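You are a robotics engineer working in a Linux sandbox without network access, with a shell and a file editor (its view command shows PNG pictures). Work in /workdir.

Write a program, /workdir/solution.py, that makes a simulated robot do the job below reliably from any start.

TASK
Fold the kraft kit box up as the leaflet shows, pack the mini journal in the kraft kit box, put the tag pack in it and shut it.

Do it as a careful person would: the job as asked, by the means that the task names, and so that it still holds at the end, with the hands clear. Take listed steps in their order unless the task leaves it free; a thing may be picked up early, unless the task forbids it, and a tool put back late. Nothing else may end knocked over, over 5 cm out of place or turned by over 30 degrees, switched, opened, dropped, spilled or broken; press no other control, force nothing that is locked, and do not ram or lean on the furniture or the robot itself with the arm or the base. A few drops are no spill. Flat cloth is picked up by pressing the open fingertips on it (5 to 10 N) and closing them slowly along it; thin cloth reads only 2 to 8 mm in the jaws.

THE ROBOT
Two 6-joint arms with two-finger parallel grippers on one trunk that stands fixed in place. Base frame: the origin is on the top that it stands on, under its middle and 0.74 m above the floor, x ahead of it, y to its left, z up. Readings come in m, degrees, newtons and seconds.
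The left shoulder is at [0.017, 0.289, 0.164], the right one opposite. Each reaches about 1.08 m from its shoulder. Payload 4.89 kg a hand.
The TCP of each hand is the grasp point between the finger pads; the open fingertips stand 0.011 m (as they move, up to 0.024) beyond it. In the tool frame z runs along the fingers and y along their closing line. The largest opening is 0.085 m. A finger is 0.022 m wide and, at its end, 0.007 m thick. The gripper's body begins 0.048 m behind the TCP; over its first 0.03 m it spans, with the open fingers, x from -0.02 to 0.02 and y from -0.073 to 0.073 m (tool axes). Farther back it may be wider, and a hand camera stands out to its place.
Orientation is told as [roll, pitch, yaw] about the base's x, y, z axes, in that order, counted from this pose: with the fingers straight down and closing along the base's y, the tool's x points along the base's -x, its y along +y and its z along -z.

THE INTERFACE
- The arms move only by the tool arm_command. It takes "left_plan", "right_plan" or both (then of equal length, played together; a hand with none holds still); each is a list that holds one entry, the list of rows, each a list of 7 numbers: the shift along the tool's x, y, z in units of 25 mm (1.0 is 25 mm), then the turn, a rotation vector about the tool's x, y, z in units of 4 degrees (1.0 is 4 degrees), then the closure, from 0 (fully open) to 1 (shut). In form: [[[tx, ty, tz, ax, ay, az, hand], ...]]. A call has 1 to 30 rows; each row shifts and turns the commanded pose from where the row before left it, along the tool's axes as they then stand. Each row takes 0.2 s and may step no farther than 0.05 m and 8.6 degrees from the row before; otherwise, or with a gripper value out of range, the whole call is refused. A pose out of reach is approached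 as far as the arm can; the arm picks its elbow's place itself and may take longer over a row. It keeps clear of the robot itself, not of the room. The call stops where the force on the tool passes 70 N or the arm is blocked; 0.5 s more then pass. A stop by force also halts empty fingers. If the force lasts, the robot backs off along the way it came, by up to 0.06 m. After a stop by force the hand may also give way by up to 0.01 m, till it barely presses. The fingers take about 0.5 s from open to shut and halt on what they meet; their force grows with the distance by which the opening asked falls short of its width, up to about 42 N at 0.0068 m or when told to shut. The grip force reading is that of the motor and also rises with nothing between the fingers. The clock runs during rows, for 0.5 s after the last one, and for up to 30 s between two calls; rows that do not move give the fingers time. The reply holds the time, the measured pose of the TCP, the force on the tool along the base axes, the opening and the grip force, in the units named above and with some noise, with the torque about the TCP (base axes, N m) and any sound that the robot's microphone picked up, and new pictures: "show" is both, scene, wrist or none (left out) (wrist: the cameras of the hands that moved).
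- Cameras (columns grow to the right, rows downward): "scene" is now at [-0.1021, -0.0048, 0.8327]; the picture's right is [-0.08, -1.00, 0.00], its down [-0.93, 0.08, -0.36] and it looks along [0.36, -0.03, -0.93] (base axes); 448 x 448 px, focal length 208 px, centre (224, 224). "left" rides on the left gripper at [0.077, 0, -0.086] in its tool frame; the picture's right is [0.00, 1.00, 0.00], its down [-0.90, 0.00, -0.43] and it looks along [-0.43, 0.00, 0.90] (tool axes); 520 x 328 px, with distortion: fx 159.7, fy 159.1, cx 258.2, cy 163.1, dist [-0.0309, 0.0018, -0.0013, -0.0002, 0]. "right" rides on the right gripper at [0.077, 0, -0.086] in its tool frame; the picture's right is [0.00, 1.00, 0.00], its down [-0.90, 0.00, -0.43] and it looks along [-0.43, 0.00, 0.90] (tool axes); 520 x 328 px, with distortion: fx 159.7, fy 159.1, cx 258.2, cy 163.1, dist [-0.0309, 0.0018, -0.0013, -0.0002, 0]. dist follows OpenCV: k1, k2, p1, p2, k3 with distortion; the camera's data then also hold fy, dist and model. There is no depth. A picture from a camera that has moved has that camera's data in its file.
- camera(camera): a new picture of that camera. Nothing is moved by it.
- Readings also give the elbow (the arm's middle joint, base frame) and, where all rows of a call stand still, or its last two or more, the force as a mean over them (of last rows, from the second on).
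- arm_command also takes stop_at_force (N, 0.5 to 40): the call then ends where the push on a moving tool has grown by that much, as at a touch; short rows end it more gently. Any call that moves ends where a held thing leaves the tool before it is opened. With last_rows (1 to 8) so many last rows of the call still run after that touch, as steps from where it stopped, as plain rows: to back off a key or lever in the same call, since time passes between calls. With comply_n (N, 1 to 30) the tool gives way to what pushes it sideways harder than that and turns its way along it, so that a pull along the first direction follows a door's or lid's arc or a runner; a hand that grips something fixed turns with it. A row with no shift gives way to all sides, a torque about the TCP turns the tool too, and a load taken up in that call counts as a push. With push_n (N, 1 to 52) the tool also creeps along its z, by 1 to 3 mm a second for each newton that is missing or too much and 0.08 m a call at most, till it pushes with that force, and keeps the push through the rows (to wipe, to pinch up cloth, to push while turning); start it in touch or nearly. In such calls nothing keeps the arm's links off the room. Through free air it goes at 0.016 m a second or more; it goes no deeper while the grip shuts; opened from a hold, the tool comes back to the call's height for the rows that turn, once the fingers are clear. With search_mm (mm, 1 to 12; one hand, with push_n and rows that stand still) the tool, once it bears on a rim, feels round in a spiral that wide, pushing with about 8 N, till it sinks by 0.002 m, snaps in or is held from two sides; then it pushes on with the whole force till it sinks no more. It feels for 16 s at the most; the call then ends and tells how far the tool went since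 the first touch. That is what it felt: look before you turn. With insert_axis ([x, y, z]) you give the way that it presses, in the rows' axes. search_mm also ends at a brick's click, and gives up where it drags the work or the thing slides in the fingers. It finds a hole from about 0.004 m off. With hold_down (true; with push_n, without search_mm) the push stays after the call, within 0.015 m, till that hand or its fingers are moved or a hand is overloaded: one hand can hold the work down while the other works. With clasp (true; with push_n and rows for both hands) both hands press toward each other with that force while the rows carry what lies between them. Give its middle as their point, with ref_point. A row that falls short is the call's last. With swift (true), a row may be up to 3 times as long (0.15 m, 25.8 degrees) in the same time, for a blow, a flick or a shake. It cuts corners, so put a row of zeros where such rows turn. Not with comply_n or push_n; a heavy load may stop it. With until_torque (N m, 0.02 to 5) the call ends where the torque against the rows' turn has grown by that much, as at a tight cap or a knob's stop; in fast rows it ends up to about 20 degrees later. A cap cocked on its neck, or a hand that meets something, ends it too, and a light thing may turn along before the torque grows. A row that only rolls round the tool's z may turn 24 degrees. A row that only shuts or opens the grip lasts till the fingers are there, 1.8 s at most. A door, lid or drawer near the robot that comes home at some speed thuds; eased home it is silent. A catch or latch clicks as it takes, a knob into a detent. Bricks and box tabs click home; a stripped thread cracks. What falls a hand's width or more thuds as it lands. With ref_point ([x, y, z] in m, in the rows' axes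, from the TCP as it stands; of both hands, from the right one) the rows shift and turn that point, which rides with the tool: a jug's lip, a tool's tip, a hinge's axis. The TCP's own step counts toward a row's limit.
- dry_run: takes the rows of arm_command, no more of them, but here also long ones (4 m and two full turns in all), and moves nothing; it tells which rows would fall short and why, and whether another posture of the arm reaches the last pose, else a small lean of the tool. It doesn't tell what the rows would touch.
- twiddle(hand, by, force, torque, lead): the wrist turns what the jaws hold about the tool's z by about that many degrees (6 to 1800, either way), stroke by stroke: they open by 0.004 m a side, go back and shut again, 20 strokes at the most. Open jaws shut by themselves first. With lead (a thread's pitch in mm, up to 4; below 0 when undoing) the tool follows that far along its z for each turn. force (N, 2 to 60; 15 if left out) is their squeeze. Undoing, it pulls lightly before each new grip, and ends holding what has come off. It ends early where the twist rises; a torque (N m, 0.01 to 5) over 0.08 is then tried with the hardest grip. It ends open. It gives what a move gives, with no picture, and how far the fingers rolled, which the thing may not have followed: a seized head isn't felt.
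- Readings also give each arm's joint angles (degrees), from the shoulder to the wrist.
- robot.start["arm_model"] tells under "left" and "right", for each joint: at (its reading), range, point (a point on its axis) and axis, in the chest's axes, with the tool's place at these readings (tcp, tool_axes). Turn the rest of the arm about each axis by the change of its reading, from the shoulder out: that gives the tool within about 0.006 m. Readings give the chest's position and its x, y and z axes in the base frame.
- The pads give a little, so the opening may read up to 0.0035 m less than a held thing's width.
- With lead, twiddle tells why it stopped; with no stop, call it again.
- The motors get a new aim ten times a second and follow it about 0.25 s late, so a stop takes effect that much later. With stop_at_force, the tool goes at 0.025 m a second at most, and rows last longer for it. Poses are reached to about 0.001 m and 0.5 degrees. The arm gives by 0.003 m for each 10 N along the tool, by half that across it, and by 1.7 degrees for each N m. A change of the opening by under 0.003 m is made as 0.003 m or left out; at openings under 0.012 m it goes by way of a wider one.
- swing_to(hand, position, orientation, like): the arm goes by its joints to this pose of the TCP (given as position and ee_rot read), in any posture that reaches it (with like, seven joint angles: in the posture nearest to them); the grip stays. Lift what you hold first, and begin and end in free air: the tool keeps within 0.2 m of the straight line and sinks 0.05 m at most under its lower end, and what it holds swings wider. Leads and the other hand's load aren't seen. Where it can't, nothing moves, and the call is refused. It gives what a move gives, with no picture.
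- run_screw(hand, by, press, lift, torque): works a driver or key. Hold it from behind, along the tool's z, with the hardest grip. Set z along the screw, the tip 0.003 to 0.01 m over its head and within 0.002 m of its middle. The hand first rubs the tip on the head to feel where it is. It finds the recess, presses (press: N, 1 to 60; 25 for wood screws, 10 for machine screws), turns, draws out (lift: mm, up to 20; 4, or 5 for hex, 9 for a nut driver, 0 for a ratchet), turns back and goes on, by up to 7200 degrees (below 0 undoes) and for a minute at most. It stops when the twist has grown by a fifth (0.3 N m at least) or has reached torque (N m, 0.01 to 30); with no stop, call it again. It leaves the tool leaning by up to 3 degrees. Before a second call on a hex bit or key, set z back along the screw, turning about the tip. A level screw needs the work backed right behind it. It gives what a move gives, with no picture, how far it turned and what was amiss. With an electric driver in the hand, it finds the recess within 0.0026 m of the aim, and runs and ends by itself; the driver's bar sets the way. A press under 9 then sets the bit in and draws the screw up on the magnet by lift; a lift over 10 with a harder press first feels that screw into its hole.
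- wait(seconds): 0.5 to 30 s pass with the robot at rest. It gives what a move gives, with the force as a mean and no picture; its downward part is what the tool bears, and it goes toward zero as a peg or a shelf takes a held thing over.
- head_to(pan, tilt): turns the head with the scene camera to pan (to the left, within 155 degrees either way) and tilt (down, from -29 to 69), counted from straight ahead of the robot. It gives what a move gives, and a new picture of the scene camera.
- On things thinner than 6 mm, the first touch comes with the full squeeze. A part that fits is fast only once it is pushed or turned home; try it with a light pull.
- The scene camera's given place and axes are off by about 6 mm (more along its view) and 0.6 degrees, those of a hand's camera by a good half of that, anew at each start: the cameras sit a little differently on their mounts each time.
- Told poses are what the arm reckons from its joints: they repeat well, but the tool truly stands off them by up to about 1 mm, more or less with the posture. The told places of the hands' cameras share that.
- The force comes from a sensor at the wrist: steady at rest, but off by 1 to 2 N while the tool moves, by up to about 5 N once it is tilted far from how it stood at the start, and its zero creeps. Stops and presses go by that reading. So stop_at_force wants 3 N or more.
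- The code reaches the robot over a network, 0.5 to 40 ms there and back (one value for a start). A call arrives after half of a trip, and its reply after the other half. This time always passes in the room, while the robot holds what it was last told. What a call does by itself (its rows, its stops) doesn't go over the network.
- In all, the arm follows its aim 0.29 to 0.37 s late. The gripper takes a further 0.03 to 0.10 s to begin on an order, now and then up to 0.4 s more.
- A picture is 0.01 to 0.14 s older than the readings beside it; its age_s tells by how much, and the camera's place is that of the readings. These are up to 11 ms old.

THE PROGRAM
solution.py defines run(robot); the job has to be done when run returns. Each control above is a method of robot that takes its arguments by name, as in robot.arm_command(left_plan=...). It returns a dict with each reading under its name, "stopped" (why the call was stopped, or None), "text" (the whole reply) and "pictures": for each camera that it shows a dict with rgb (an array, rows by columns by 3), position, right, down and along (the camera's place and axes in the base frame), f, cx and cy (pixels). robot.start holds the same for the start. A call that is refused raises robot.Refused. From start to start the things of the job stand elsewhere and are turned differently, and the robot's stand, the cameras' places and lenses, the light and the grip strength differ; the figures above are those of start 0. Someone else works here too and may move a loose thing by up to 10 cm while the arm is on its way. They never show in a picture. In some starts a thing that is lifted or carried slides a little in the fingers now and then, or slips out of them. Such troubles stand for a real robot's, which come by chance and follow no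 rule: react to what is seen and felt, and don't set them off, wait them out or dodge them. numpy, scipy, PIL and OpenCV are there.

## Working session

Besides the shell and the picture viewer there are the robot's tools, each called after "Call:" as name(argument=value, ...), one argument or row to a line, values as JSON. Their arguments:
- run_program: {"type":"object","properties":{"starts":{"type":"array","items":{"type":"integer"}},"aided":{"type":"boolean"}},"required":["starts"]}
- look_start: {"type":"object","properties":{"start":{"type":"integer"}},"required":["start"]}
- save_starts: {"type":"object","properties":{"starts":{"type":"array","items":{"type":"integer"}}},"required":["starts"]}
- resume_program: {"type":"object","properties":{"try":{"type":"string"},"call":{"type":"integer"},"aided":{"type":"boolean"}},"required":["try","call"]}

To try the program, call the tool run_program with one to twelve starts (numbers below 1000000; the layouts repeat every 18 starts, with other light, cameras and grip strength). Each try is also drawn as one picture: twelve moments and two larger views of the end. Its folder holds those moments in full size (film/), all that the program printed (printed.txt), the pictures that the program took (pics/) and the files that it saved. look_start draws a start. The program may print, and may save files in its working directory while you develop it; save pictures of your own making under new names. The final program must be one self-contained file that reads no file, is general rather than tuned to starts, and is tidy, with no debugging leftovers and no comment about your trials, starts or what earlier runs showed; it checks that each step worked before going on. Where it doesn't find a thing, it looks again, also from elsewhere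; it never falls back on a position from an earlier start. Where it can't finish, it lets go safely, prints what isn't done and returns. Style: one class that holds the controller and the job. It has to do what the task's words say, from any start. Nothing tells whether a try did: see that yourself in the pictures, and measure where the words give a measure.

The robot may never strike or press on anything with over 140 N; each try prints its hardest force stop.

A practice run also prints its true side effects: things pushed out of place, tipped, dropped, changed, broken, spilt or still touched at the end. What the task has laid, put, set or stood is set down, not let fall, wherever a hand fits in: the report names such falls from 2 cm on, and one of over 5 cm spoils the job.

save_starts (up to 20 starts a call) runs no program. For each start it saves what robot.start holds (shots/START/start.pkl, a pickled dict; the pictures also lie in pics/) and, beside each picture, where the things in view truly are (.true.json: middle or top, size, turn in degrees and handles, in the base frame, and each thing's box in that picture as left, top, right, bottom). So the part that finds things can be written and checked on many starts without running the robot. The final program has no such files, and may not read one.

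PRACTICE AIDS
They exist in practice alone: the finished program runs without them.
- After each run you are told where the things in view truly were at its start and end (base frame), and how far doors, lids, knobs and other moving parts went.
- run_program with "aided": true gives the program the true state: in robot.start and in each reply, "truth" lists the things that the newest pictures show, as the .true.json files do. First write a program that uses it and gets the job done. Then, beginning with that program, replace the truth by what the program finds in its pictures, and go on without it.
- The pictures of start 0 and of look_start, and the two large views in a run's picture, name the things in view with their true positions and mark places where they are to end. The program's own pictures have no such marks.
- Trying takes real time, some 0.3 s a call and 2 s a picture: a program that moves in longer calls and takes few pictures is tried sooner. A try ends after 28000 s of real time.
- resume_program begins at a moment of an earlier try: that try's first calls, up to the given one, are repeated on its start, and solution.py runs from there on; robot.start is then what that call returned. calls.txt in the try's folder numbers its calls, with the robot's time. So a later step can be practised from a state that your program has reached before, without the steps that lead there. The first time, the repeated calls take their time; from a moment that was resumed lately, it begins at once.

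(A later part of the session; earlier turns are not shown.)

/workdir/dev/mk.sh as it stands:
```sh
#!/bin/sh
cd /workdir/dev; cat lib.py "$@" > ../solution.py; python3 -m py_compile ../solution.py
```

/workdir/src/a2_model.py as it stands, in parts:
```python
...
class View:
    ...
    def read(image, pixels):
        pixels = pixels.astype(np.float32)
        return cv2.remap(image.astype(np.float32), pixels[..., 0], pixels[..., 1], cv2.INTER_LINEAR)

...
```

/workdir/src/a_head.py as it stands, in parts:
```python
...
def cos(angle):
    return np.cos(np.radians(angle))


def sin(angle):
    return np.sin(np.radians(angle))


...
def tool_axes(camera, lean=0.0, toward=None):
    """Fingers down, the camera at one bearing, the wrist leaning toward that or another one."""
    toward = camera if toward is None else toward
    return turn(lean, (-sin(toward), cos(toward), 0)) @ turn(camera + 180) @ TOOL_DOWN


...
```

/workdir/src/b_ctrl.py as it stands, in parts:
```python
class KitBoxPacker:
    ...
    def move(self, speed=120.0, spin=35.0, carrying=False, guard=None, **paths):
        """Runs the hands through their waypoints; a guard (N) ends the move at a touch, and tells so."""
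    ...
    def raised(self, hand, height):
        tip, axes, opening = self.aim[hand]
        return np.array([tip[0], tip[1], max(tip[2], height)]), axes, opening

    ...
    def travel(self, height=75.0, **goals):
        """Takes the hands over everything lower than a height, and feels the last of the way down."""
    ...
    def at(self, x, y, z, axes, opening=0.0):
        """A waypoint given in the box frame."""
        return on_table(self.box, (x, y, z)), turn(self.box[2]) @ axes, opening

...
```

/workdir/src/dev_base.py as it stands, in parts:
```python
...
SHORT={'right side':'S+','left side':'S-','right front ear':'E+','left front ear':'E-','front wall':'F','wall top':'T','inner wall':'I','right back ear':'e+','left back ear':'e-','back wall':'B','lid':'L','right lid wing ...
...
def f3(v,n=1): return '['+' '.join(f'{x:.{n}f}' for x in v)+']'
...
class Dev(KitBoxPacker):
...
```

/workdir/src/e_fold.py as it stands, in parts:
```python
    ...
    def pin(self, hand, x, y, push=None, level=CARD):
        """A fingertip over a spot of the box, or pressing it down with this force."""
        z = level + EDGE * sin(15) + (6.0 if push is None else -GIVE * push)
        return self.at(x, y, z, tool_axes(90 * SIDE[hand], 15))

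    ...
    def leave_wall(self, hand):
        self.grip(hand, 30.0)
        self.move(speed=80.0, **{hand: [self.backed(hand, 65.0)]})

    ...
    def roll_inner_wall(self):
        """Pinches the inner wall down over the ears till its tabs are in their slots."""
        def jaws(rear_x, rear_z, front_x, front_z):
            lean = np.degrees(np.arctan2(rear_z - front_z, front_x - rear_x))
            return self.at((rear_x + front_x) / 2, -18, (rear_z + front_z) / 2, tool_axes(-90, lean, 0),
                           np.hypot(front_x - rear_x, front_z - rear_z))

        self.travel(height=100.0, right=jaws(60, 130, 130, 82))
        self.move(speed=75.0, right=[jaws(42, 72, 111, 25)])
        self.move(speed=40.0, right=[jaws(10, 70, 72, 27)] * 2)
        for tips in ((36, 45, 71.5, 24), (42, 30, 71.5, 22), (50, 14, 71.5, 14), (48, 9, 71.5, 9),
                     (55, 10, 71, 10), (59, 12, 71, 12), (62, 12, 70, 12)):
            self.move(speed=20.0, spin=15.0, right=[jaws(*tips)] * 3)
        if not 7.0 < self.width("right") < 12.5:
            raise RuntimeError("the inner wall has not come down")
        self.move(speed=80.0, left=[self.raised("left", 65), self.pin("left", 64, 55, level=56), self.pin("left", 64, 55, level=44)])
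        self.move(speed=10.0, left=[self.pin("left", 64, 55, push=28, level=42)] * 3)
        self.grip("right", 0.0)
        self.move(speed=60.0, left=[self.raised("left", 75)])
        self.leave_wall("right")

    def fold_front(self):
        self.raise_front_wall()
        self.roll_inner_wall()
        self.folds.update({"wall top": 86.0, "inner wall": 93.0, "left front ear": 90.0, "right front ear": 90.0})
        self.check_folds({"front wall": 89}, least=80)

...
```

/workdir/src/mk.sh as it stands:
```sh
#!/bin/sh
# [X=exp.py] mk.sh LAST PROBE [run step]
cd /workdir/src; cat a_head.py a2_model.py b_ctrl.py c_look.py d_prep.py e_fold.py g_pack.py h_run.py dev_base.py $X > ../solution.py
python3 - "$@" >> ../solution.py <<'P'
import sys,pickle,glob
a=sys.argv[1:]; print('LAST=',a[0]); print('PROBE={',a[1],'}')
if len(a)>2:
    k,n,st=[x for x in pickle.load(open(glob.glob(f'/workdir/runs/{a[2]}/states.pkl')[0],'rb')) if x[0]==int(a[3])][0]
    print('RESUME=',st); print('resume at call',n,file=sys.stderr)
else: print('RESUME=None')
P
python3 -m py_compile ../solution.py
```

```bash
cd /workdir/runs; grep -E "^(roll_inner|##)" $(ls -d 041*)/moves.txt | cut -c1-200
```

```text
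## [7] call 0 fold the front wall over the ears
##  push 4.9
roll_inner_wall.travel 265s |lF[-3 1 33] |R [94.5 -17.8 105.8] F[-2 -0 -2]
roll_inner_wall 267s |lF[-3 1 33] |R [76.4 -18.1 49.0] F[-2 -0 -2] -> F49 T32 I44 err[-1.6 0.2 0.2]
roll_inner_wall 269s |lF[-3 1 33] |R [41.5 -17.7 49.0] F[2 -0 -1] w75.6 -> F86 T32 I44 err[-1.6 0.2 0.2]
roll_inner_wall 271s |lF[-4 0 33] |R [56.4 -18.0 36.9] e[2.7 0.0 2.4] F[5 -5 5] w44.4 -> F78 T33 I64 err[-1.6 0.2 0.6]
roll_inner_wall 274s |lF[-4 0 33] |R [56.5 -17.1 27.3] e[-0.3 0.9 1.3] F[0 -0 4] w30.4 -> F89 T51 I70 err[-1.6 0.2 0.6]
roll_inner_wall 276s |lF[-4 0 33] |R [60.4 -16.4 19.3] e[-0.3 1.6 5.3] F[0 -2 16] w22.8 -> F90 T50 I99 err[-1.6 0.2 0.6]
roll_inner_wall 277s |lF[-4 0 33] |R [60.7 -16.5 11.7] e[0.9 1.5 2.7] F[3 1 8] w22.1 -> F90 T55 I102 err[-1.6 0.2 0.6]
roll_inner_wall 279s |lF[-4 0 33] |R [63.1 -16.9 11.5] e[0.1 1.1 1.5] F[3 3 2] w17.3 -> F89 T57 I108 err[-1.6 0.2 0.6]
roll_inner_wall 280s |lF[-4 0 33] |R [65.0 -17.3 11.3] F[3 2 -0] w12.7 -> F90 T58 I115 err[-1.6 0.2 1.0]
roll_inner_wall 281s |lF[-4 -0 33] |R [66.4 -17.3 11.5] F[2 2 -3] w9.2 -> F91 T59 I120 err[-0.8 0.8 1.0]
roll_inner_wall 285s |L [63.1 55.4 51.7] e[-0.9 0.4 -1.1] -> F91 T59 I120 err[-0.8 0.8 0.2]
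roll_inner_wall 288s |L [64.5 55.1 46.8] e[0.5 0.1 10.4] F[-6 -4 32] -> F91 T61 I119 err[-0.8 0.8 0.6]
roll_inner_wall.grip 289s |lF[-6 -3 32] |R [66.4 -17.2 11.4] F[2 1 -3] w9.2
roll_inner_wall 290s |L [63.4 54.7 73.5] e[-0.6 -0.3 -1.5] -> F91 T60 I119 err[-0.8 0.8 0.2]
##  look 0.81 F32 moved [-6 -5 -2] err[-1.5 -0.3 0.0] S+84 S-84 E+84 E-84 F52 T32 I70
## FAIL the front wall has not stayed up
## err[-1.5 -0.3 0.0] S+84 S-84 E+84 E-84 F52 T32 I70
```

```bash
cd /workdir/src; python3 - <<'E'
s=open('e_fold.py').read()
a=s.index("        for tips in ((36, 45"); b=s.index("    def fold_front")
s=s[:a]+'''        for tips in ((36, 45, 71.5, 24), (42, 30, 71.5, 22), (50, 14, 71.5, 14), (48, 9, 71.5, 9), (55, 10, 71, 10)):
            self.move(speed=20.0, spin=15.0, right=[jaws(*tips)] * 3)
        self.move(speed=80.0, left=[self.raised("left", 65), self.pin("left", 64, 55, level=56), self.pin("left", 64, 55, level=44)])
        self.move(speed=10.0, left=[self.pin("left", 64, 55, push=12, level=44)] * 3)
        for tips in ((58.5, 10, 71, 10), (62, 10, 70.5, 10), (65.6, 10, 65.7, 10)):
            self.move(speed=20.0, right=[jaws(*tips)] * 4)
        self.move(speed=10.0, left=[self.pin("left", 64, 55, push=28, level=42)] * 3)
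        self.leave_wall("right")
        self.move(speed=60.0, left=[self.raised("left", 75)])

'''+s[b:]
open('e_fold.py','w').write(s)
E
X= sh mk.sh 15 "'roll_inner_wall':'FTI'" 036_start2 7
```

```text
resume at call 120
```

Call:
resume_program(
  try="036_start2",
  call=120,
  aided=true,
)

```text
start 2: the program ran to its end; ended at 303 s after 65 calls; force stops 1, the hardest at 70 N; side effects: kit box inner is still touched; picture: runs/042_start2/film.png
truly, at the start (base frame, m): kraft kit box middle [0.195, 0.011, 0.002], turned 102.0 degrees; mini journal middle [0.194, -0.279, 0.009], turned 28.0 degrees; kraft kit box inside top [0.194, 0.011, 0.003], turned 102.0 degrees; tag pack middle [0.209, 0.187, 0.008], turned -54.0 degrees; kraft kit box inner wall middle [0.326, 0.04, 0.002], turned to 0.0 degrees (shut 90.0, open 0.0); kraft kit box wall top middle [0.305, 0.035, 0.002], turned to -0.0 degrees (shut 90.0, open 0.0); kraft kit box front wall middle [0.282, 0.03, 0.002], turned to -0.0 degrees (shut 90.0, open 0.0); kraft kit box right front ear middle [0.261, 0.134, 0.002], turned to 0.0 degrees (shut 90.0, open 0.0)
truly, at the end (base frame, m): kraft kit box middle [0.205, 0.016, 0.002], turned 52.0 degrees; mini journal middle [0.302, -0.272, 0.009], turned 10.0 degrees; kraft kit box inside top [0.204, 0.017, 0.003], turned 52.0 degrees; tag pack middle [0.307, 0.276, 0.008], turned -27.0 degrees; kraft kit box inner wall middle [0.259, -0.026, 0.043], turned to 74.9 degrees (shut 90.0, open 0.0); kraft kit box wall top middle [0.275, -0.038, 0.039], turned to 43.2 degrees (shut 90.0, open 0.0); kraft kit box front wall middle [0.268, -0.032, 0.019], turned to 59.8 degrees (shut 90.0, open 0.0); kraft kit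 box right front ear middle [0.298, 0.025, 0.023], turned to 84.7 degrees (shut 90.0, open 0.0); kraft kit box left front ear middle [0.22, -0.076, 0.023], turned to 84.7 degrees (shut 90.0, open 0.0); kraft kit box right side middle [0.259, 0.086, 0.021], turned to 85.0 degrees (shut 90.0, open 0.0); kraft kit box left side middle [0.151, -0.054, 0.021], turned to 85.0 degrees (shut 90.0, open 0.0); kraft kit box right back ear middle [0.19, 0.141, 0.021], turned to -4.6 degrees (shut 90.0, open 0.0); kraft kit box back wall middle [0.135, 0.07, 0.002], turned to 0.0 degrees (shut 90.0, open 0.0); kraft kit box left back ear middle [0.081, -0.002, 0.021], turned to -3.9 degrees (shut 90.0, open 0.0); kraft kit box lid middle [0.069, 0.121, 0.002], turned to -0.0 degrees (shut 90.0, open 0.0); kraft kit box right lid wing middle [0.126, 0.199, 0.002], turned to 0.2 degrees (shut 90.0, open 0.0)
truly, parts that move: kraft kit box inner wall turns from 90 (shut) to 0 (open) degrees: 0 at the start, 0 to 113.7 on the way, 74.9 at the end; kraft kit box wall top turns from 90 (shut) to 0 (open) degrees: -0 at the start, -0.1 to 70.6 on the way, 43.2 at the end; kraft kit box front wall turns from 90 (shut) to 0 (open) degrees: -0 at the start, -0 to 90.3 on the way, 59.8 at the end; kraft kit box right front ear turns from 90 (shut) to 0 (open) degrees: 0 at the start, 0 to 93.6 on the way, 84.7 at the end; kraft kit box right side turns from 90 (shut) to 0 (open) degrees: 84.3 at the start, 82.6 to 87.8 on the way, 85 at the end; kraft kit box left side turns from 90 (shut) to 0 (open) degrees: 84.2 at the start, 82.5 to 87.8 on the way, 85 at the end; kraft kit box left front ear turns from 90 (shut) to 0 (open) degrees: 83.6 at the start, 83.6 to 93.6 on the way, 84.7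 at the end; kraft kit box right back ear turns from 90 (shut) to 0 (open) degrees: -4.6 at the start, -4.6 to -4.6 on the way, -4.6 at the end
```

```bash
cd /workdir/runs; grep -E "^(roll_inner|##)" $(ls -d 042*)/moves.txt | cut -c1-200
```

```text
## [7] call 0 fold the front wall over the ears
##  push 5.0
roll_inner_wall.travel 265s |lF[-4 -1 31] |R [95.1 -18.2 106.7] F[-2 -0 -2]
roll_inner_wall 267s |lF[-4 -1 31] |R [76.4 -18.3 49.4] F[-2 -0 -1] -> F49 T33 I43 err[-1.6 0.2 0.2]
roll_inner_wall 269s |lF[-4 -0 31] |R [41.5 -17.7 49.2] F[2 -1 -1] w75.6 -> F86 T33 I43 err[-1.6 0.2 0.2]
roll_inner_wall 271s |lF[-4 -1 31] |R [56.7 -18.0 37.5] e[2.9 0.0 3.0] F[5 -4 6] w44.9 -> F79 T33 I63 err[-1.6 0.2 0.6]
roll_inner_wall 274s |lF[-5 -0 31] |R [59.6 -17.7 29.9] e[2.8 0.3 3.9] F[7 -4 7] w37.2 -> F76 T25 I95 err[-1.6 0.2 0.6]
roll_inner_wall 277s |lF[-3 1 32] |R [61.0 -17.4 15.1] e[0.2 0.6 1.1] F[3 0 2] w22.3 -> F89 T46 I108 err[-1.6 0.2 0.6]
roll_inner_wall 279s |lF[-3 1 31] |R [60.6 -16.9 10.6] e[0.9 1.1 1.6] F[3 0 4] w22.1 -> F90 T51 I107 err[-1.6 0.2 0.6]
roll_inner_wall 281s |lF[-6 -0 36] |R [62.7 -18.0 10.7] F[1 -1 2] w17.3 -> F89 T54 I112 err[-0.2 -0.0 1.0]
roll_inner_wall 284s |L [63.7 55.2 51.9] -> F89 T54 I112 err[-0.2 -0.0 1.0]
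roll_inner_wall 286s |L [63.8 55.1 46.3] e[-0.2 0.1 3.1] F[-4 -1 12] -> F89 T58 I108 err[-0.2 -0.0 1.0]
roll_inner_wall 288s |lF[-3 -1 11] |R [65.4 -17.8 10.1] F[2 0 -0] w12.7 -> F90 T63 I111 err[-1.6 0.2 1.0]
roll_inner_wall 291s |lF[-3 -1 11] |R [67.2 -17.7 10.5] F[3 1 -1] w9.6 -> F90 T66 I114 err[-1.6 0.2 1.0]
roll_inner_wall 298s |lF[-2 -1 10] |R [67.1 -17.7 10.5] e[1.4 0.3 0.5] F[3 -0 2] w9.6 -> F90 T66 I114 err[-1.6 0.2 1.0]
roll_inner_wall 300s |L [64.4 55.5 45.0] e[0.4 0.5 8.6] F[-7 -1 25] |rF[5 0 1] -> F90 T68 I112 err[-1.0 -0.6 1.0]
##  !! leave_wall 303s |R [67.7 -31.4 46.2] F[1 0 -3] w30.0 stops so far: 1, the hardest at 70 N stopped in row 5 (left hand): the force on the tool passed its limit at 70 N (the readings are from aft
## FAIL stopped in row 5 (left hand): the force on the tool passed its limit at 70 N (the readings are from after the stop) (hand on the other arm); the commanded pose is now the measured one
## err[-0.4 7.2 2.6] S+85 S-85 E+85 E-85 F60 T43 I75
```

```bash
cd /workdir/runs; grep -l "click" */log.txt */printed.txt 2>/dev/null | head -20; f=$(grep -l "click" */log.txt | head -3); for x in $f; do echo == $x; grep -B12 -A4 "click" $x | cut -c1-230 | head -24; done
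```

```text
019_start7/log.txt
035_start13/log.txt
== 019_start7/log.txt
    S+=88 S-=88 E+=90 F=90 T=73 I=106 @[220 8 2] 116 t0
press 140s | R p[65.0 -0.1 42.6] e[-0.6 -0.1 2.6] F[-1.4 -0.6 6.8]
    S+=88 S-=88 E+=90 F=89 T=80 I=99 @[0 0 2] 116 t0
press 142s | R p[65.6 -0.1 42.3] e[0.0 -0.1 6.3] F[-2.2 -2.0 15.8] ## heard: click, click
    S+=88 S-=88 E+=90 F=89 T=81 I=98 @[0 0 2] 116 t1
press 143s | R p[66.5 -0.4 41.7] e[0.9 -0.4 9.7] F[-2.6 -1.1 24.7]
    S+=88 S-=88 E+=90 F=89 T=84 I=95 @[0 0 3] 116 t2
    S+=88 S-=88 E+=90 F=89 T=84 I=94 @[0 0 2] 116 t0
== 035_start13/log.txt
230s  push 12.3
233s  look 0.79 S+84 S-84 moved [1 1 0] err[-0.4 0.4 0.1] S+85 S-84 E+-7 e+-7
233s [4] call 105 fold the right front ear in
252s  push 1.5
259s  look 0.78 S+84 S-77 moved [1 0 0] err[-0.1 0.7 0.2] S+85 S-77 E+-7 E-84 e+-7
259s [5] call 118 fold the left front ear in
278s  push 1.4
285s  look 0.80 S+75 S-78 moved [-0 -0 -0] err[0.4 -0.6 0.1] S+78 S-77 E+84 E-84 e+-7
285s [6] call 131 set the sides upright
298s  look 0.80 S+84 S-85 moved [0 -0 0] err[-0.0 0.1 -0.2] S+85 S-84 E+84 E-84 e+-7
298s [7] call 140 fold the front wall over the ears
339s  push 5.9
367s  !! roll_inner_wall 367s |lF[-5 -1 33] |R [64.9 0.3 42.1] e[-0.6 0.3 9.1] F[-3 -9 27] heard: click, click
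374s  look 0.86 F86 moved [-0 0 -1] err[-1.2 -0.6 -0.2] S+88 S-88 E+90 E-90 F89 T84 I95 e+-7
374s [8] call 176 slide the box forward
393s  look 0.87 moved [-2 2 0] err[-1.2 0.3 -0.0] S+88 S-88 E+90 E-90 F89 T83 I96 e+-7
393s [9] call 186 fold the right back ear in
```

```bash
cd /workdir/runs; for d in 016* 017* 018* 019*; do echo == $d; cat $d/log.txt 2>/dev/null | grep -A1 -E "^(roll|rel|press|over)" | grep -v "^--" | paste - - | sed -e 's/S+=[0-9]* S-=[0-9]*//' -e 's/@.*//' | cut -c1-170 | tail -14; done | head -90; cat ../dev/e11.py
```

```text
== 016_start61
roll 108s | R p[74.6 -20.1 71.8] e[-1.4 -0.2 1.6] F[1.7 -0.6 3.4] w32.5	     E+=89 E-=88 F=84 T=6 I=5 e+=-5 e-=-6 
roll 110s | R p[61.5 -20.1 61.1] e[-1.5 -0.2 1.7] F[0.5 -1.5 4.7] w33.9	     E+=89 E-=89 F=87 T=7 I=6 e+=-5 e-=-6 
roll 112s | R p[58.3 -19.9 47.4] e[1.0 0.0 4.8] a0.8 F[6.2 -0.2 9.6] w35.7	     E+=91 E-=91 F=91 T=5 e+=-5 e-=-6 
roll 114s | R p[59.1 -19.9 37.8] e[0.8 0.1 7.1] a0.9 F[2.4 -2.6 17.9] w37.1	     E+=96 E-=93 F=91 T=2 I=2 e+=-5 e-=-6 
roll 116s | R p[61.2 -19.6 35.9] e[2.1 0.3 15.2] a1.4 F[2.1 -2.2 35.5] w37.1	     E+=89 E-=89 F=88 T=4 I=5 e+=-5 e-=-6 
roll 118s | R p[65.6 -19.6 35.9] e[2.5 0.3 15.7] a1.4 F[3.7 -4.1 37.6] w35.7	     E+=89 E-=88 F=83 T=7 I=5 e+=-5 e-=-6 
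roll 119s | R p[69.3 -19.9 35.2] e[3.2 0.0 15.9] a1.4 F[5.7 -3.5 36.9] w36.0	     E+=89 E-=87 F=77 T=10 I=7 e+=-5 e-=-6 
roll 125s | R p[69.5 -19.9 35.0] e[3.2 0.0 16.0] a1.4 F[6.6 -3.4 36.2] w36.0	     E+=89 E-=87 F=77 T=10 I=7 e+=-5 e-=-6 
rel 127s | R p[69.7 -20.0 35.4] e[3.6 -0.1 -35.0] a1.5 F[0.4 -0.2 5.6] w35.1 STOP in row 1 (right hand): the held thing left th	     E+=89 E-=87 F=78 T=8 I=7 e+=-5 e-=-6 
== 016_start7
roll 100s | R p[75.2 -19.8 72.5] e[-0.8 0.2 2.2] F[1.0 -1.3 4.7] w33.1	     E+=88 E-=88 F=84 T=8 I=7 e+=-5 e-=-6 
roll 102s | R p[61.7 -19.6 60.9] e[-1.3 0.4 1.5] F[1.3 -1.9 4.0] w34.3	     E+=89 E-=89 F=87 T=8 I=7 e+=-5 e-=-6 
roll 104s | R p[57.5 -19.5 46.9] e[0.2 0.4 4.2] F[4.5 0.2 8.3] w36.7	     E+=97 E-=97 F=91 T=6 I=2 e+=-5 e-=-6 
roll 105s | R p[59.2 -19.7 43.2] e[0.8 0.3 12.5] a1.0 F[0.5 -2.7 30.2] w37.2	     E+=90 E-=90 F=90 T=4 I=4 e+=-5 e-=-6 
roll 107s | R p[61.2 -19.6 33.9] e[2.3 0.3 10.7] a1.1 F[3.4 -1.2 23.1] w53.2	     E+=87 E-=87 F=76 T=14 I=36 e+=-5 e-=-6 
roll 108s | R p[64.7 -19.5 32.2] e[1.9 0.4 9.3] a1.1 F[3.5 -0.8 21.0] w53.6	     E+=85 E-=86 F=70 T=14 I=42 e+=-5 e-=-6 
roll 110s | R p[68.3 -19.5 30.8] e[2.4 0.4 8.7] a1.1 F[5.7 -2.1 20.0] w54.0	     E+=84 E-=84 F=66 T=14 I=47 e+=-5 e-=-6 
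roll 116s | R p[68.1 -19.5 30.7] e[2.1 0.4 8.9] a1.1 F[6.0 -2.0 19.5] w54.0	     E+=84 E-=84 F=66 T=14 I=48 e+=-5 e-=-6 
rel 125s | R p[64.3 -19.5 70.0] e[-1.3 0.5 -0.1] F[0.9 -0.2 -0.3] w31.6 STOP in row 5 (right hand): the held thing left th	     E+=85 E-=86 F=71 T=2 I=25 e+=-5 e-=-6 
== 017_start61
over 94s | R p[52.5 -14.9 61.1] e[0.4 0.1 2.1] F[2.5 -0.1 5.1]	     E+=104 E-=103 F=92 T=40 I=12 
over 96s | R p[33.6 -14.9 45.0] e[0.5 0.1 2.0] F[2.7 0.1 6.0]	     E+=106 E-=104 F=92 T=63 I=24 
over 98s | R p[33.5 -14.8 43.1] e[0.2 0.2 9.1] a0.8 F[-1.1 -1.2 22.7]	     E+=106 E-=104 F=92 T=64 I=28 
roll 112s | R p[41.8 -19.5 49.1] F[1.0 1.5 2.0] w76.3	     E+=87 E-=87 F=78 T=38 I=13 
roll 114s | R p[56.5 -20.5 36.4] e[2.3 -0.5 1.3] F[4.5 -1.1 2.6] w46.7	     E+=86 E-=86 F=69 T=56 I=23 
roll 116s | R p[58.2 -20.3 29.2] e[1.0 -0.3 2.3] F[3.7 -2.4 4.6] w40.0	     E+=86 E-=86 F=70 T=17 I=84 
roll 118s | R p[63.2 -20.5 24.4] e[1.2 -0.5 3.0] F[4.4 -3.0 7.9] w38.3	     E+=85 E-=85 F=66 T=18 I=96 
roll 120s | R p[64.2 -20.4 23.1] e[-1.4 -0.3 3.5] F[-2.4 -3.8 9.7] w38.3	     E+=86 E-=86 F=66 T=22 I=98 
roll 121s | R p[64.5 -20.2 23.0] e[-1.1 -0.2 3.7] F[-4.1 -2.8 11.5] w38.3	     E+=86 E-=86 F=66 T=22 I=98 
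rel 124s | R p[65.6 -19.6 64.8] e[0.3 0.4 -5.2] F[-0.0 0.6 1.0] w30.7 STOP in row 2 (left hand): F passed its limit at 7	     E+=84 E-=84 F=52 T=25 I=56 
== 017_start7
over 95s | R p[52.4 -14.8 61.1] e[0.3 0.3 2.1] F[3.5 -1.0 3.9]	     E+=105 E-=105 F=92 T=39 I=12 
over 97s | R p[33.1 -14.6 45.3] e[-0.0 0.4 2.3] F[2.9 -0.0 5.6]	     E+=107 E-=105 F=92 T=64 I=23 
over 98s | R p[33.0 -14.7 42.4] e[-0.3 0.3 8.4] a0.7 F[-1.6 -0.9 21.5]	     E+=106 E-=105 F=92 T=66 I=27 
over 100s | R p[34.8 -15.0 25.4] e[-1.7 0.0 1.4] F[-2.6 0.2 5.9]	     E+=89 E-=89 F=87 T=86 I=55 
roll 114s | R p[41.6 -19.7 49.0] F[2.0 -1.3 -0.8] w75.6	     E+=87 E-=87 F=78 T=49 I=29 
roll 116s | R p[53.1 -19.9 34.4] F[-1.1 0.3 -0.4] w39.6	     E+=88 E-=88 F=84 T=62 I=33 
roll 118s | R p[55.6 -20.0 28.0] e[-1.0 0.1 2.0] F[-3.4 0.4 3.7] w30.4 STOP in row 8 (right hand): the held thing left th	     E+=89 E-=89 F=85 T=68 I=54 
roll 120s | R p[59.6 -20.1 20.5] e[-2.0 -0.1 0.5] F[-3.2 0.6 4.8] w19.6 STOP in row 6 (right hand): the held thing left th	     E+=89 E-=89 F=88 T=86 I=67 
roll 122s | R p[65.5 -19.6 20.4] e[-0.1 0.5 2.4] F[-2.7 -0.5 6.7] w16.1	     E+=89 E-=89 F=88 T=86 I=77 
roll 123s | R p[65.9 -19.6 20.5] e[0.5 0.4 2.8] F[-2.5 0.3 8.9] w13.9	     E+=90 E-=90 F=89 T=78 I=90 
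rel 127s | R p[66.0 -20.1 69.8] F[-0.3 -0.3 -0.1] w31.6	     E+=85 E-=84 F=52 T=50 I=52 
== 018_start7
roll 123s | R p[61.2 -17.5 14.3] F[-0.5 -0.3 2.8] w23.2	     E+=90 E-=90 F=89 T=89 I=64 
roll 124s | R p[60.8 -17.8 10.3] e[1.0 0.1 1.3] F[1.7 0.1 5.1] w22.8	     E+=90 E-=90 F=90 T=93 I=63 
roll 126s | R p[63.2 -17.9 10.5] F[-1.2 0.3 1.5] w19.2	     E+=89 E-=89 F=88 T=85 I=77 
roll 127s | R p[65.4 -17.7 11.9] F[-1.3 0.0 0.7] w16.3	     E+=89 E-=89 F=88 T=78 I=89 
roll 129s | R p[66.4 -18.1 11.9] F[-0.3 -0.0 -1.3] w9.2	     E+=90 E-=90 F=90 T=71 I=109 
roll 130s | R p[66.2 -18.1 13.6] F[0.4 -0.3 -2.3] w9.2	     E+=90 E-=90 F=90 T=71 I=109 
roll 131s | R p[65.9 -17.6 10.7] F[0.4 -0.2 0.5] w9.2	     E+=90 E-=90 F=90 T=71 I=109 
roll 132s | R p[66.1 -17.5 10.6] e[0.4 0.5 2.9] F[-2.3 -1.0 8.2] w9.2	     E+=90 E-=90 F=90 T=72 I=109 
rel 135s | R p[66.0 -17.7 69.9] F[-0.3 -0.1 0.0] w31.2	     E+=90 E-=90 F=90 T=73 I=106 
== 019_start7
press 140s | R p[65.0 -0.1 42.6] e[-0.6 -0.1 2.6] F[-1.4 -0.6 6.8]	     E+=90 F=89 T=80 I=99 
press 142s | R p[65.6 -0.1 42.3] e[0.0 -0.1 6.3] F[-2.2 -2.0 15.8] ## heard: click, click	     E+=90 F=89 T=81 I=98 
press 143s | R p[66.5 -0.4 41.7] e[0.9 -0.4 9.7] F[-2.6 -1.1 24.7]	     E+=90 F=89 T=84 I=95 
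def run(robot):
    d=Dev(robot); d.angles(robot.camera(camera='right')); d.rebox()
    d.move('.away',left=[d.G(-35,140,90,RV(d,'left'))])
    press_top(d); repose(d,.31,-.02,-20)
    ear(d,'right',-1,147); ear(d,'left',-1,147); d.angles(robot.camera(camera='left')); d.rebox()
    wings(d); flap(d)
```

```bash
cd /workdir/src; python3 f1.py 7 2; cat > x2.py <<'E'
def roll_inner_wall(self):
        def jaws(rear_x, rear_z, front_x, front_z, y=-30):
            lean = np.degrees(np.arctan2(rear_z - front_z, front_x - rear_x))
            return self.at((rear_x + front_x) / 2, y, (rear_z + front_z) / 2, tool_axes(-90, lean, 0),
                           np.hypot(front_x - rear_x, front_z - rear_z))
        def tilted(tip):
            lean=-np.degrees(np.arcsin((tip+15-70.5)/32))
            return self.at(tip+7.5*cos(lean),-30,9-7.5*sin(lean),tool_axes(-90,lean,0),15)
        self.travel(height=100.0, right=jaws(60, 130, 130, 82))
        self.move(speed=75.0, right=[jaws(42, 72, 111, 25)])
        self.move(speed=40.0, right=[jaws(10, 70, 72, 27)] * 2)
        for tips in ((36, 45, 71.5, 24), (42, 30, 71.5, 22), (50, 14, 71.5, 14), (48, 9, 71.5, 9), (55.5, 9, 70.5, 9)):
            self.move(speed=20.0, spin=15.0, right=[jaws(*tips)] * 3)
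        self.move(speed=80.0, left=[self.raised("left", 65), self.pin("left", 64, 70, level=56), self.pin("left", 64, 70, level=44)])
        self.move(speed=10.0, left=[self.pin("left", 64, 70, push=15, level=44)] * 3)
        for tip in (57,58,59,60,61,62,63,64):
            self.move(speed=5.0, spin=5.0, right=[tilted(tip)] * 2)
        self.move(speed=10.0, left=[self.pin("left", 64, 70, push=28, level=42)] * 3)
        self.move(speed=5.0, spin=5.0, right=[tilted(55.5)] * 2)
        self.move(speed=60.0, left=[self.raised("left", 75), self.pin("left",-35,70,level=75)])
        self.leave_wall("right")
Dev.roll_inner_wall=roll_inner_wall
def angles(s,only=None):
    a={n[14:]:t['now'] for n,t in s.tr.items() if 'now' in t}
    r=' '.join(f"{b}{a[k]:.0f}" for k,b in SHORT.items() if abs(a.get(k,0))>(7 if b[0] in 'eE' else 1.5) and (only is None or b[0] in only))
    if only=='FTI':
        A=np.cumsum([a['front wall'],a['wall top'],a['inner wall']]); r+=' tab'+f3([69+cos(A)@[39,7,40.4],1.5+sin(A)@[39,7,40.4]])
    return r
Dev.angles=angles
E
X=x2.py sh mk.sh 15 "'roll_inner_wall':'FTI'" 036_start2 7
```

```text
2
   nudge [210.  20. -35.]Traceback (most recent call last):
  File "/workdir/src/f1.py", line 24, in <module>
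    for w,st in d.steps()[:int(sys.argv[1])+1]: st()
                                                ~~^^
  File "/workdir/solution.py", line 943, in <lambda>
    ("fold the right front ear in", lambda: self.fold_ear("right", 1)),
                                            ~~~~~~~~~~~~~^^^^^^^^^^^^
  File "/workdir/solution.py", line 739, in fold_ear
    if self.sticks_out(self.look_at_box("left side", "right side"), ear, -5.0):
       ~~~~~~~~~~~~~~~^^^^^^^^^^^^^^^^^^^^^^^^^^^^^^^^^^^^^^^^^^^^^^^^^^^^^^^^
  File "/workdir/solution.py", line 517, in sticks_out
    other, expected = (view.silhouette(placed_faces(self.box, box_faces(folds)), self.mount_error[view.camera])
    ^^^^^^^^^^^^^^^
  File "/workdir/solution.py", line 517, in <genexpr>
    other, expected = (view.silhouette(placed_faces(self.box, box_faces(folds)), self.mount_error[view.camera])
                       ^^^^^^^^^^^^^^^
AttributeError: 'NoneType' object has no attribute 'silhouette'
resume at call 120
```

Call:
resume_program(
  try="036_start2",
  call=120,
  aided=true,
)

```text
start 2: the program ran to its end; ended at 530 s after 186 calls; force stops 0; side effects: none; picture: runs/043_start2/film.png
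truly, at the start (base frame, m): kraft kit box middle [0.195, 0.011, 0.002], turned 102.0 degrees; mini journal middle [0.194, -0.279, 0.009], turned 28.0 degrees; kraft kit box inside top [0.194, 0.011, 0.003], turned 102.0 degrees; tag pack middle [0.209, 0.187, 0.008], turned -54.0 degrees; kraft kit box inner wall middle [0.326, 0.04, 0.002], turned to 0.0 degrees (shut 90.0, open 0.0); kraft kit box wall top middle [0.305, 0.035, 0.002], turned to -0.0 degrees (shut 90.0, open 0.0); kraft kit box front wall middle [0.282, 0.03, 0.002], turned to -0.0 degrees (shut 90.0, open 0.0); kraft kit box right front ear middle [0.261, 0.134, 0.002], turned to 0.0 degrees (shut 90.0, open 0.0)
truly, at the end (base frame, m): kraft kit box middle [0.284, -0.054, 0.002], turned 58.0 degrees; mini journal middle [0.263, -0.08, 0.012], turned 58.0 degrees; kraft kit box inside top [0.283, -0.053, 0.003], turned 58.0 degrees; tag pack middle [0.293, 0.358, 0.008], turned -27.0 degrees; kraft kit box right lid wing middle [0.209, 0.089, 0.081], turned to 89.9 degrees (shut 90.0, open 0.0); kraft kit box left side middle [0.238, -0.128, 0.021], turned to 88.4 degrees (shut 90.0, open 0.0); kraft kit box wall top middle [0.34, -0.089, 0.041], turned to 78.5 degrees (shut 90.0, open 0.0); kraft kit box front wall middle [0.343, -0.091, 0.021], turned to 89.3 degrees (shut 90.0, open 0.0); kraft kit box inner wall middle [0.337, -0.087, 0.023], turned to 100.2 degrees (shut 90.0, open 0.0); kraft kit box right back ear middle [0.262, 0.036, 0.021], turned to 87.5 degrees (shut 90.0, open 0.0); kraft kit box right side middle [0.33, 0.02, 0.021], turned to 88.4 degrees (shut 90.0, open 0.0); kraft kit box left back ear middle [0.193, -0.074, 0.021], turned to 86.6 degrees (shut 90.0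, open 0.0); kraft kit box lid middle [0.159, 0.024, 0.069], turned to 0.4 degrees (shut 90.0, open 0.0); kraft kit box back wall middle [0.213, -0.01, 0.014], turned to 40.5 degrees (shut 90.0, open 0.0); kraft kit box left lid wing middle [0.123, -0.049, 0.081], turned to 95.7 degrees (shut 90.0, open 0.0); kraft kit box lid flap middle [0.12, 0.048, 0.126], turned to 56.0 degrees (shut 90.0, open 0.0)
truly, parts that move: kraft kit box inner wall turns from 90 (shut) to 0 (open) degrees: 0 at the start, 0 to 109.1 on the way, 100.2 at the end; kraft kit box wall top turns from 90 (shut) to 0 (open) degrees: -0 at the start, -0.1 to 83.1 on the way, 78.5 at the end; kraft kit box front wall turns from 90 (shut) to 0 (open) degrees: -0 at the start, -0 to 90.2 on the way, 89.3 at the end; kraft kit box right front ear turns from 90 (shut) to 0 (open) degrees: 0 at the start, 0 to 92.7 on the way, 89.4 at the end; kraft kit box right side turns from 90 (shut) to 0 (open) degrees: 84.3 at the start, 82.7 to 88.5 on the way, 88.4 at the end; kraft kit box left side turns from 90 (shut) to 0 (open) degrees: 84.2 at the start, 82.5 to 88.5 on the way, 88.4 at the end; kraft kit box left front ear turns from 90 (shut) to 0 (open) degrees: 83.6 at the start, 83.6 to 92.7 on the way, 89.5 at the end; kraft kit box right back ear turns from 90 (shut) to 0 (open) degrees: -4.6 at the start, -4.6 to 151.2 on the way, 87.5 at the end
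```

```bash
cd /workdir/runs; grep -E "^(roll_inner|##)" $(ls -d 043*)/moves.txt | cut -c1-200
```

```text
## [7] call 0 fold the front wall over the ears
##  push 4.8
roll_inner_wall.travel 265s |lF[-3 1 31] |R [95.2 -30.2 106.7] F[-2 -0 -2]
roll_inner_wall 267s |lF[-3 1 31] |R [76.4 -30.0 49.8] e[-0.1 -0.0 1.3] F[-2 -1 -2] -> F49 T34 I42 tab[72.6 70.9] err[-1.6 0.2 0.2]
roll_inner_wall 269s |lF[-2 1 31] |R [41.5 -29.9 49.4] F[2 0 -0] w76.0 -> F86 T34 I42 tab[29.5 58.6] err[-1.6 0.2 0.2]
roll_inner_wall 272s |lF[-6 -1 35] |R [53.8 -29.6 35.5] w41.3 -> F86 T41 I53 tab[27.1 45.6] err[-0.2 -0.0 1.0]
roll_inner_wall 274s |lF[-6 -0 35] |R [56.6 -29.3 27.5] e[-0.1 0.7 1.5] F[-1 -1 4] w30.0 -> F88 T53 I69 tab[30.0 24.2] err[-0.8 0.8 1.0]
roll_inner_wall 279s |lF[-4 -3 34] |R [61.3 -28.8 15.9] e[0.6 1.2 1.9] F[1 2 4] w20.8 -> F89 T55 I102 tab[47.6 7.8] err[-0.8 0.8 1.0]
roll_inner_wall 280s |lF[-4 -4 35] |R [59.5 -30.0 10.6] e[-0.2 0.0 1.6] F[1 -0 3] w24.0 -> F89 T58 I98 tab[46.7 7.9] err[-0.8 0.8 1.0]
roll_inner_wall 281s |lF[-4 -4 35] |R [62.8 -29.9 10.6] e[-0.2 0.1 1.6] F[1 2 2] w16.8 -> F89 T59 I108 tab[53.6 5.1] err[-0.8 0.8 1.0]
roll_inner_wall 285s |L [63.5 70.5 51.7] e[-0.5 0.5 -1.1] -> F89 T59 I108 tab[54.4 4.9] err[-0.8 0.8 0.6]
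roll_inner_wall 287s |L [64.2 70.6 46.3] e[0.2 0.6 4.0] F[-3 -3 15] -> F89 T66 I103 tab[54.9 4.0] err[-0.8 0.8 1.0]
roll_inner_wall 288s |lF[-4 -1 14] |R [63.7 -30.1 9.2] w16.3 -> F89 T67 I104 tab[56.2 3.5] err[-0.2 -0.0 1.0]
roll_inner_wall 289s |lF[-4 -1 13] |R [65.3 -29.8 9.8] w16.3 -> F89 T68 I104 tab[57.3 3.2] err[-0.8 0.8 1.0]
roll_inner_wall 291s |lF[-5 -1 13] |R [66.1 -29.9 9.6] w16.3 -> F89 T69 I105 tab[58.3 2.9] err[-0.2 -0.0 1.0]
roll_inner_wall 292s |lF[-5 -0 12] |R [66.5 -29.8 10.4] w16.3 -> F90 T70 I106 tab[59.3 2.7] err[-0.2 -0.0 1.0]
roll_inner_wall 293s |lF[-5 -0 12] |R [68.0 -29.8 10.1] F[2 -1 0] w16.8 -> F90 T71 I106 tab[59.9 2.5] err[-0.8 0.8 1.0]
roll_inner_wall 294s |lF[-5 -0 12] |R [68.5 -29.8 10.6] w17.3 -> F90 T71 I106 tab[59.9 2.5] err[-0.8 0.8 1.0]
roll_inner_wall 296s |lF[-4 -0 12] |R [70.0 -29.9 10.6] F[3 -1 -0] w16.3 -> F90 T71 I109 tab[62.5 2.4] err[-1.6 0.2 1.0]
roll_inner_wall 297s |lF[-4 -1 12] |R [70.5 -29.9 10.7] F[3 -0 -0] w16.8 -> F90 T71 I109 tab[62.4 2.3] err[-1.6 0.2 1.0]
##  !! roll_inner_wall 299s |L [63.6 71.0 43.7] e[-0.4 1.0 7.2] F[-7 -2 23] -> F90 T80 I100 tab[62.5 1.3] err[-1.6 0.2 1.0] heard: click, click
roll_inner_wall 304s |lF[-1 1 10] |R [63.3 -30.3 9.4] w13.9 -> F89 T83 I96 tab[61.2 1.0] err[-0.6 -6.4 6.3]
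roll_inner_wall 307s |L [-35.7 69.2 82.0] e[-0.7 -0.8 -1.8] -> F89 T83 I96 tab[61.2 1.0] err[-0.6 -6.4 6.3]
##  look 0.90 F87 moved [4 5 -7] err[-0.6 0.2 -0.4] S+88 S-88 E+89 E-90 F89 T83 I96
## [8] call 86 slide the box forward
##  look 0.68 moved [-1 0 0] err[-0.0 0.4 0.1] S+88 S-88 E+89 E-90 F89 T81 I98
## [9] call 96 fold the right back ear in
##  look 0.69 S+90 S-89 moved [0 -0 0] err[-0.5 -0.2 0.1] S+88 S-88 E+89 E-90 F89 T81 I98 e-87
## [10] call 107 fold the left back ear in
##  look 0.69 S+90 S-89 moved [0 0 0] err[-0.3 0.2 0.2] S+88 S-88 E+89 E-90 F89 T81 I98 e+88 e-87
## [11] call 118 crease the wings of the lid
##  push 3.4
##  look 0.73 W+98 W-104 moved [0 1 -0] err[-0.4 0.9 -0.0] S+88 S-88 E+89 E-90 F89 T81 I98 e+88 e-87 W+97 W-96
## [12] call 130 fold the back wall up and the flap in
##  look 0.78 B40 L1 P54 moved [-1 1 0] err[-0.4 0.1 0.1] S+88 S-88 E+89 E-90 F89 T78 I100 e+88 e-87 B40 W+90 W-96 P56
## [13] call 157 pack the mini journal
##   mini journal [302 -270 -81] err [-0 2 -1]
##  look 0.79 moved [-0 -0 -0] err[-0.6 -0.0 0.0] S+88 S-88 E+89 E-90 F89 T78 I100 e+88 e-87 B40 W+90 W-96 P56
## [14] call 174 put the tag pack in
##   tag pack [306 276 62] err [-1 -0 -1]
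## FAIL the tag pack is not between the fingers
## err[-0.6 -0.0 0.0] S+88 S-88 E+89 E-90 F89 T78 I100 e+88 e-87 B40 W+90 W-96 P56
```

```bash
cd /workdir/runs; sed -n '/\[11\]/,$p' 043_start2/moves.txt | cut -c1-170
```

```text
## [11] call 118 crease the wings of the lid
fold_pair.travel 382s |L [-184.2 133.3 55.4] e[-1.2 0.4 0.4] |R [-182.6 -133.5 53.2] e[0.4 -0.6 -1.8]
fold_pair.descend 385s |L [-182.8 133.7 5.2] |R [-183.0 -132.9 5.2]
fold_pair 389s |L [-183.1 116.7 19.9] e[-0.1 5.2 1.9] F[-4 21 9] |R [-182.8 -118.2 18.7] e[0.2 -6.7 0.7] F[1 -24 9]
fold_pair 391s |L [-183.5 130.2 1.6] |R [-182.7 -129.9 1.5] e[0.3 1.1 -0.5]
fold_pair 395s |L [-182.9 61.5 11.1] F[-0 1 2] |R [-182.6 -61.6 11.7] F[-0 -2 2]
fold_pair.hold_bend 404s |L [-183.5 112.5 59.7] |R [-183.0 -112.7 60.2]
##  push 3.4
look_at_box.travel 408s |L [9.1 104.4 169.4] e[-0.9 -0.6 -0.6] |R [10.0 -104.9 169.5]
##  look 0.73 W+98 W-104 moved [0 1 -0] err[-0.4 0.9 -0.0] S+88 S-88 E+89 E-90 F89 T81 I98 e+88 e-87 W+97 W-96
## [12] call 130 fold the back wall up and the flap in
take_wall.travel 411s |R [66.0 -71.7 68.9] w30.4
take_wall.descend 413s |R [64.5 -55.1 21.8] w30.4
take_wall.grip 415s |R [64.6 -55.0 21.1] e[-0.9 0.0 -0.9] w9.6
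lift_lid.travel 419s |L [-210.0 79.9 61.3] e[-0.6 -0.1 -1.1] w32.4
lift_lid.descend 422s |L [-199.2 80.6 13.7] w32.4
lift_lid.grip 423s |L [-199.3 80.3 13.5] F[-2 -0 -0] w2.9
lift_lid 427s |L [-103.4 80.5 128.6] e[-1.3 0.5 0.8] F[-2 3 3] w2.9
lift_lid 433s |L [-172.8 80.7 81.0] w2.9
lift_lid.grip 434s |L [-173.3 80.3 80.9] w31.9
lift_lid 435s |L [-152.7 80.4 137.7] w31.9
fold_back_wall_and_flap.travel 440s |L [-217.0 44.3 81.0]
fold_back_wall_and_flap 445s |L [-24.2 45.2 176.0]
fold_back_wall_and_flap 447s |L [-65.7 45.3 175.7] w3.2
fold_back_wall_and_flap 457s |L [-179.5 44.9 126.1] F[0 -1 5] w3.2
fold_back_wall_and_flap 463s |L [-185.7 44.4 127.2] w2.9
fold_back_wall_and_flap.grip 465s |L [-185.6 44.4 127.5] w26.0
fold_back_wall_and_flap 466s |L [-173.6 45.0 181.3] w26.0
slide_box 468s |R [64.4 -54.4 21.3] e[-1.1 0.6 -0.7] w9.6
leave_wall.grip 469s |R [64.4 -54.6 21.9] w30.4
leave_wall 471s |R [64.8 -76.9 82.7] w30.4
look_at_box.travel 474s |L [10.2 105.6 171.0] |R [9.9 -104.1 170.4]
##  look 0.78 B40 L1 P54 moved [-1 1 0] err[-0.4 0.1 0.1] S+88 S-88 E+89 E-90 F89 T78 I100 e+88 e-87 B40 W+90 W-96 P56
## [13] call 157 pack the mini journal
find_item.travel 478s |R [142.5 -170.8 159.6]
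##   mini journal [302 -270 -81] err [-0 2 -1]
pack.travel 482s |L [-147.6 295.5 161.0] e[-0.8 -0.2 1.0]
pack.travel 489s |R [128.6 -174.5 54.5] w79.2
pack.descend 492s |R [130.4 -173.8 3.3] e[0.9 0.9 0.3] w79.2
pack.grip 493s |R [130.1 -174.1 3.9] e[0.5 0.6 0.9] w61.2
pack.grip 494s |R [130.1 -174.2 4.9] e[0.6 0.5 1.9] w57.1
pack 498s |R [-4.1 -32.2 54.5] e[0.9 0.8 1.5] w57.1
pack 500s |R [-5.2 -33.6 13.0] w57.1
pack 502s |R [-5.4 -33.4 6.1] e[-0.4 -0.4 2.1] F[-0 -1 2] w57.1
pack.grip 503s |R [-5.3 -33.2 3.9] w65.3
pack 505s |R [-5.4 -33.5 75.0] w65.3
look_at_box.travel 509s |L [9.9 105.5 171.3] e[-0.1 0.5 1.3] |R [9.3 -105.5 170.5]
##  look 0.79 moved [-0 -0 -0] err[-0.6 -0.0 0.0] S+88 S-88 E+89 E-90 F89 T78 I100 e+88 e-87 B40 W+90 W-96 P56
## [14] call 174 put the tag pack in
find_item.travel 514s |L [-148.4 295.7 160.9] e[-1.4 -0.0 0.9]
##   tag pack [306 276 62] err [-1 -0 -1]
pack.travel 517s |R [142.6 -173.1 160.0] e[-1.1 -1.9 0.0]
pack.travel 524s |L [-156.4 291.4 56.6] e[-1.8 -0.4 1.6] w79.2
pack.descend 527s |L [-153.9 291.2 3.0] w79.2
pack.grip 528s |L [-153.4 291.2 3.0] e[1.1 -0.5 0.0] w54.4
pack.grip 530s |L [-153.5 291.4 2.4] e[1.0 -0.4 -0.6] w44.4
## FAIL the tag pack is not between the fingers
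## err[-0.6 -0.0 0.0] S+88 S-88 E+89 E-90 F89 T78 I100 e+88 e-87 B40 W+90 W-96 P56
```

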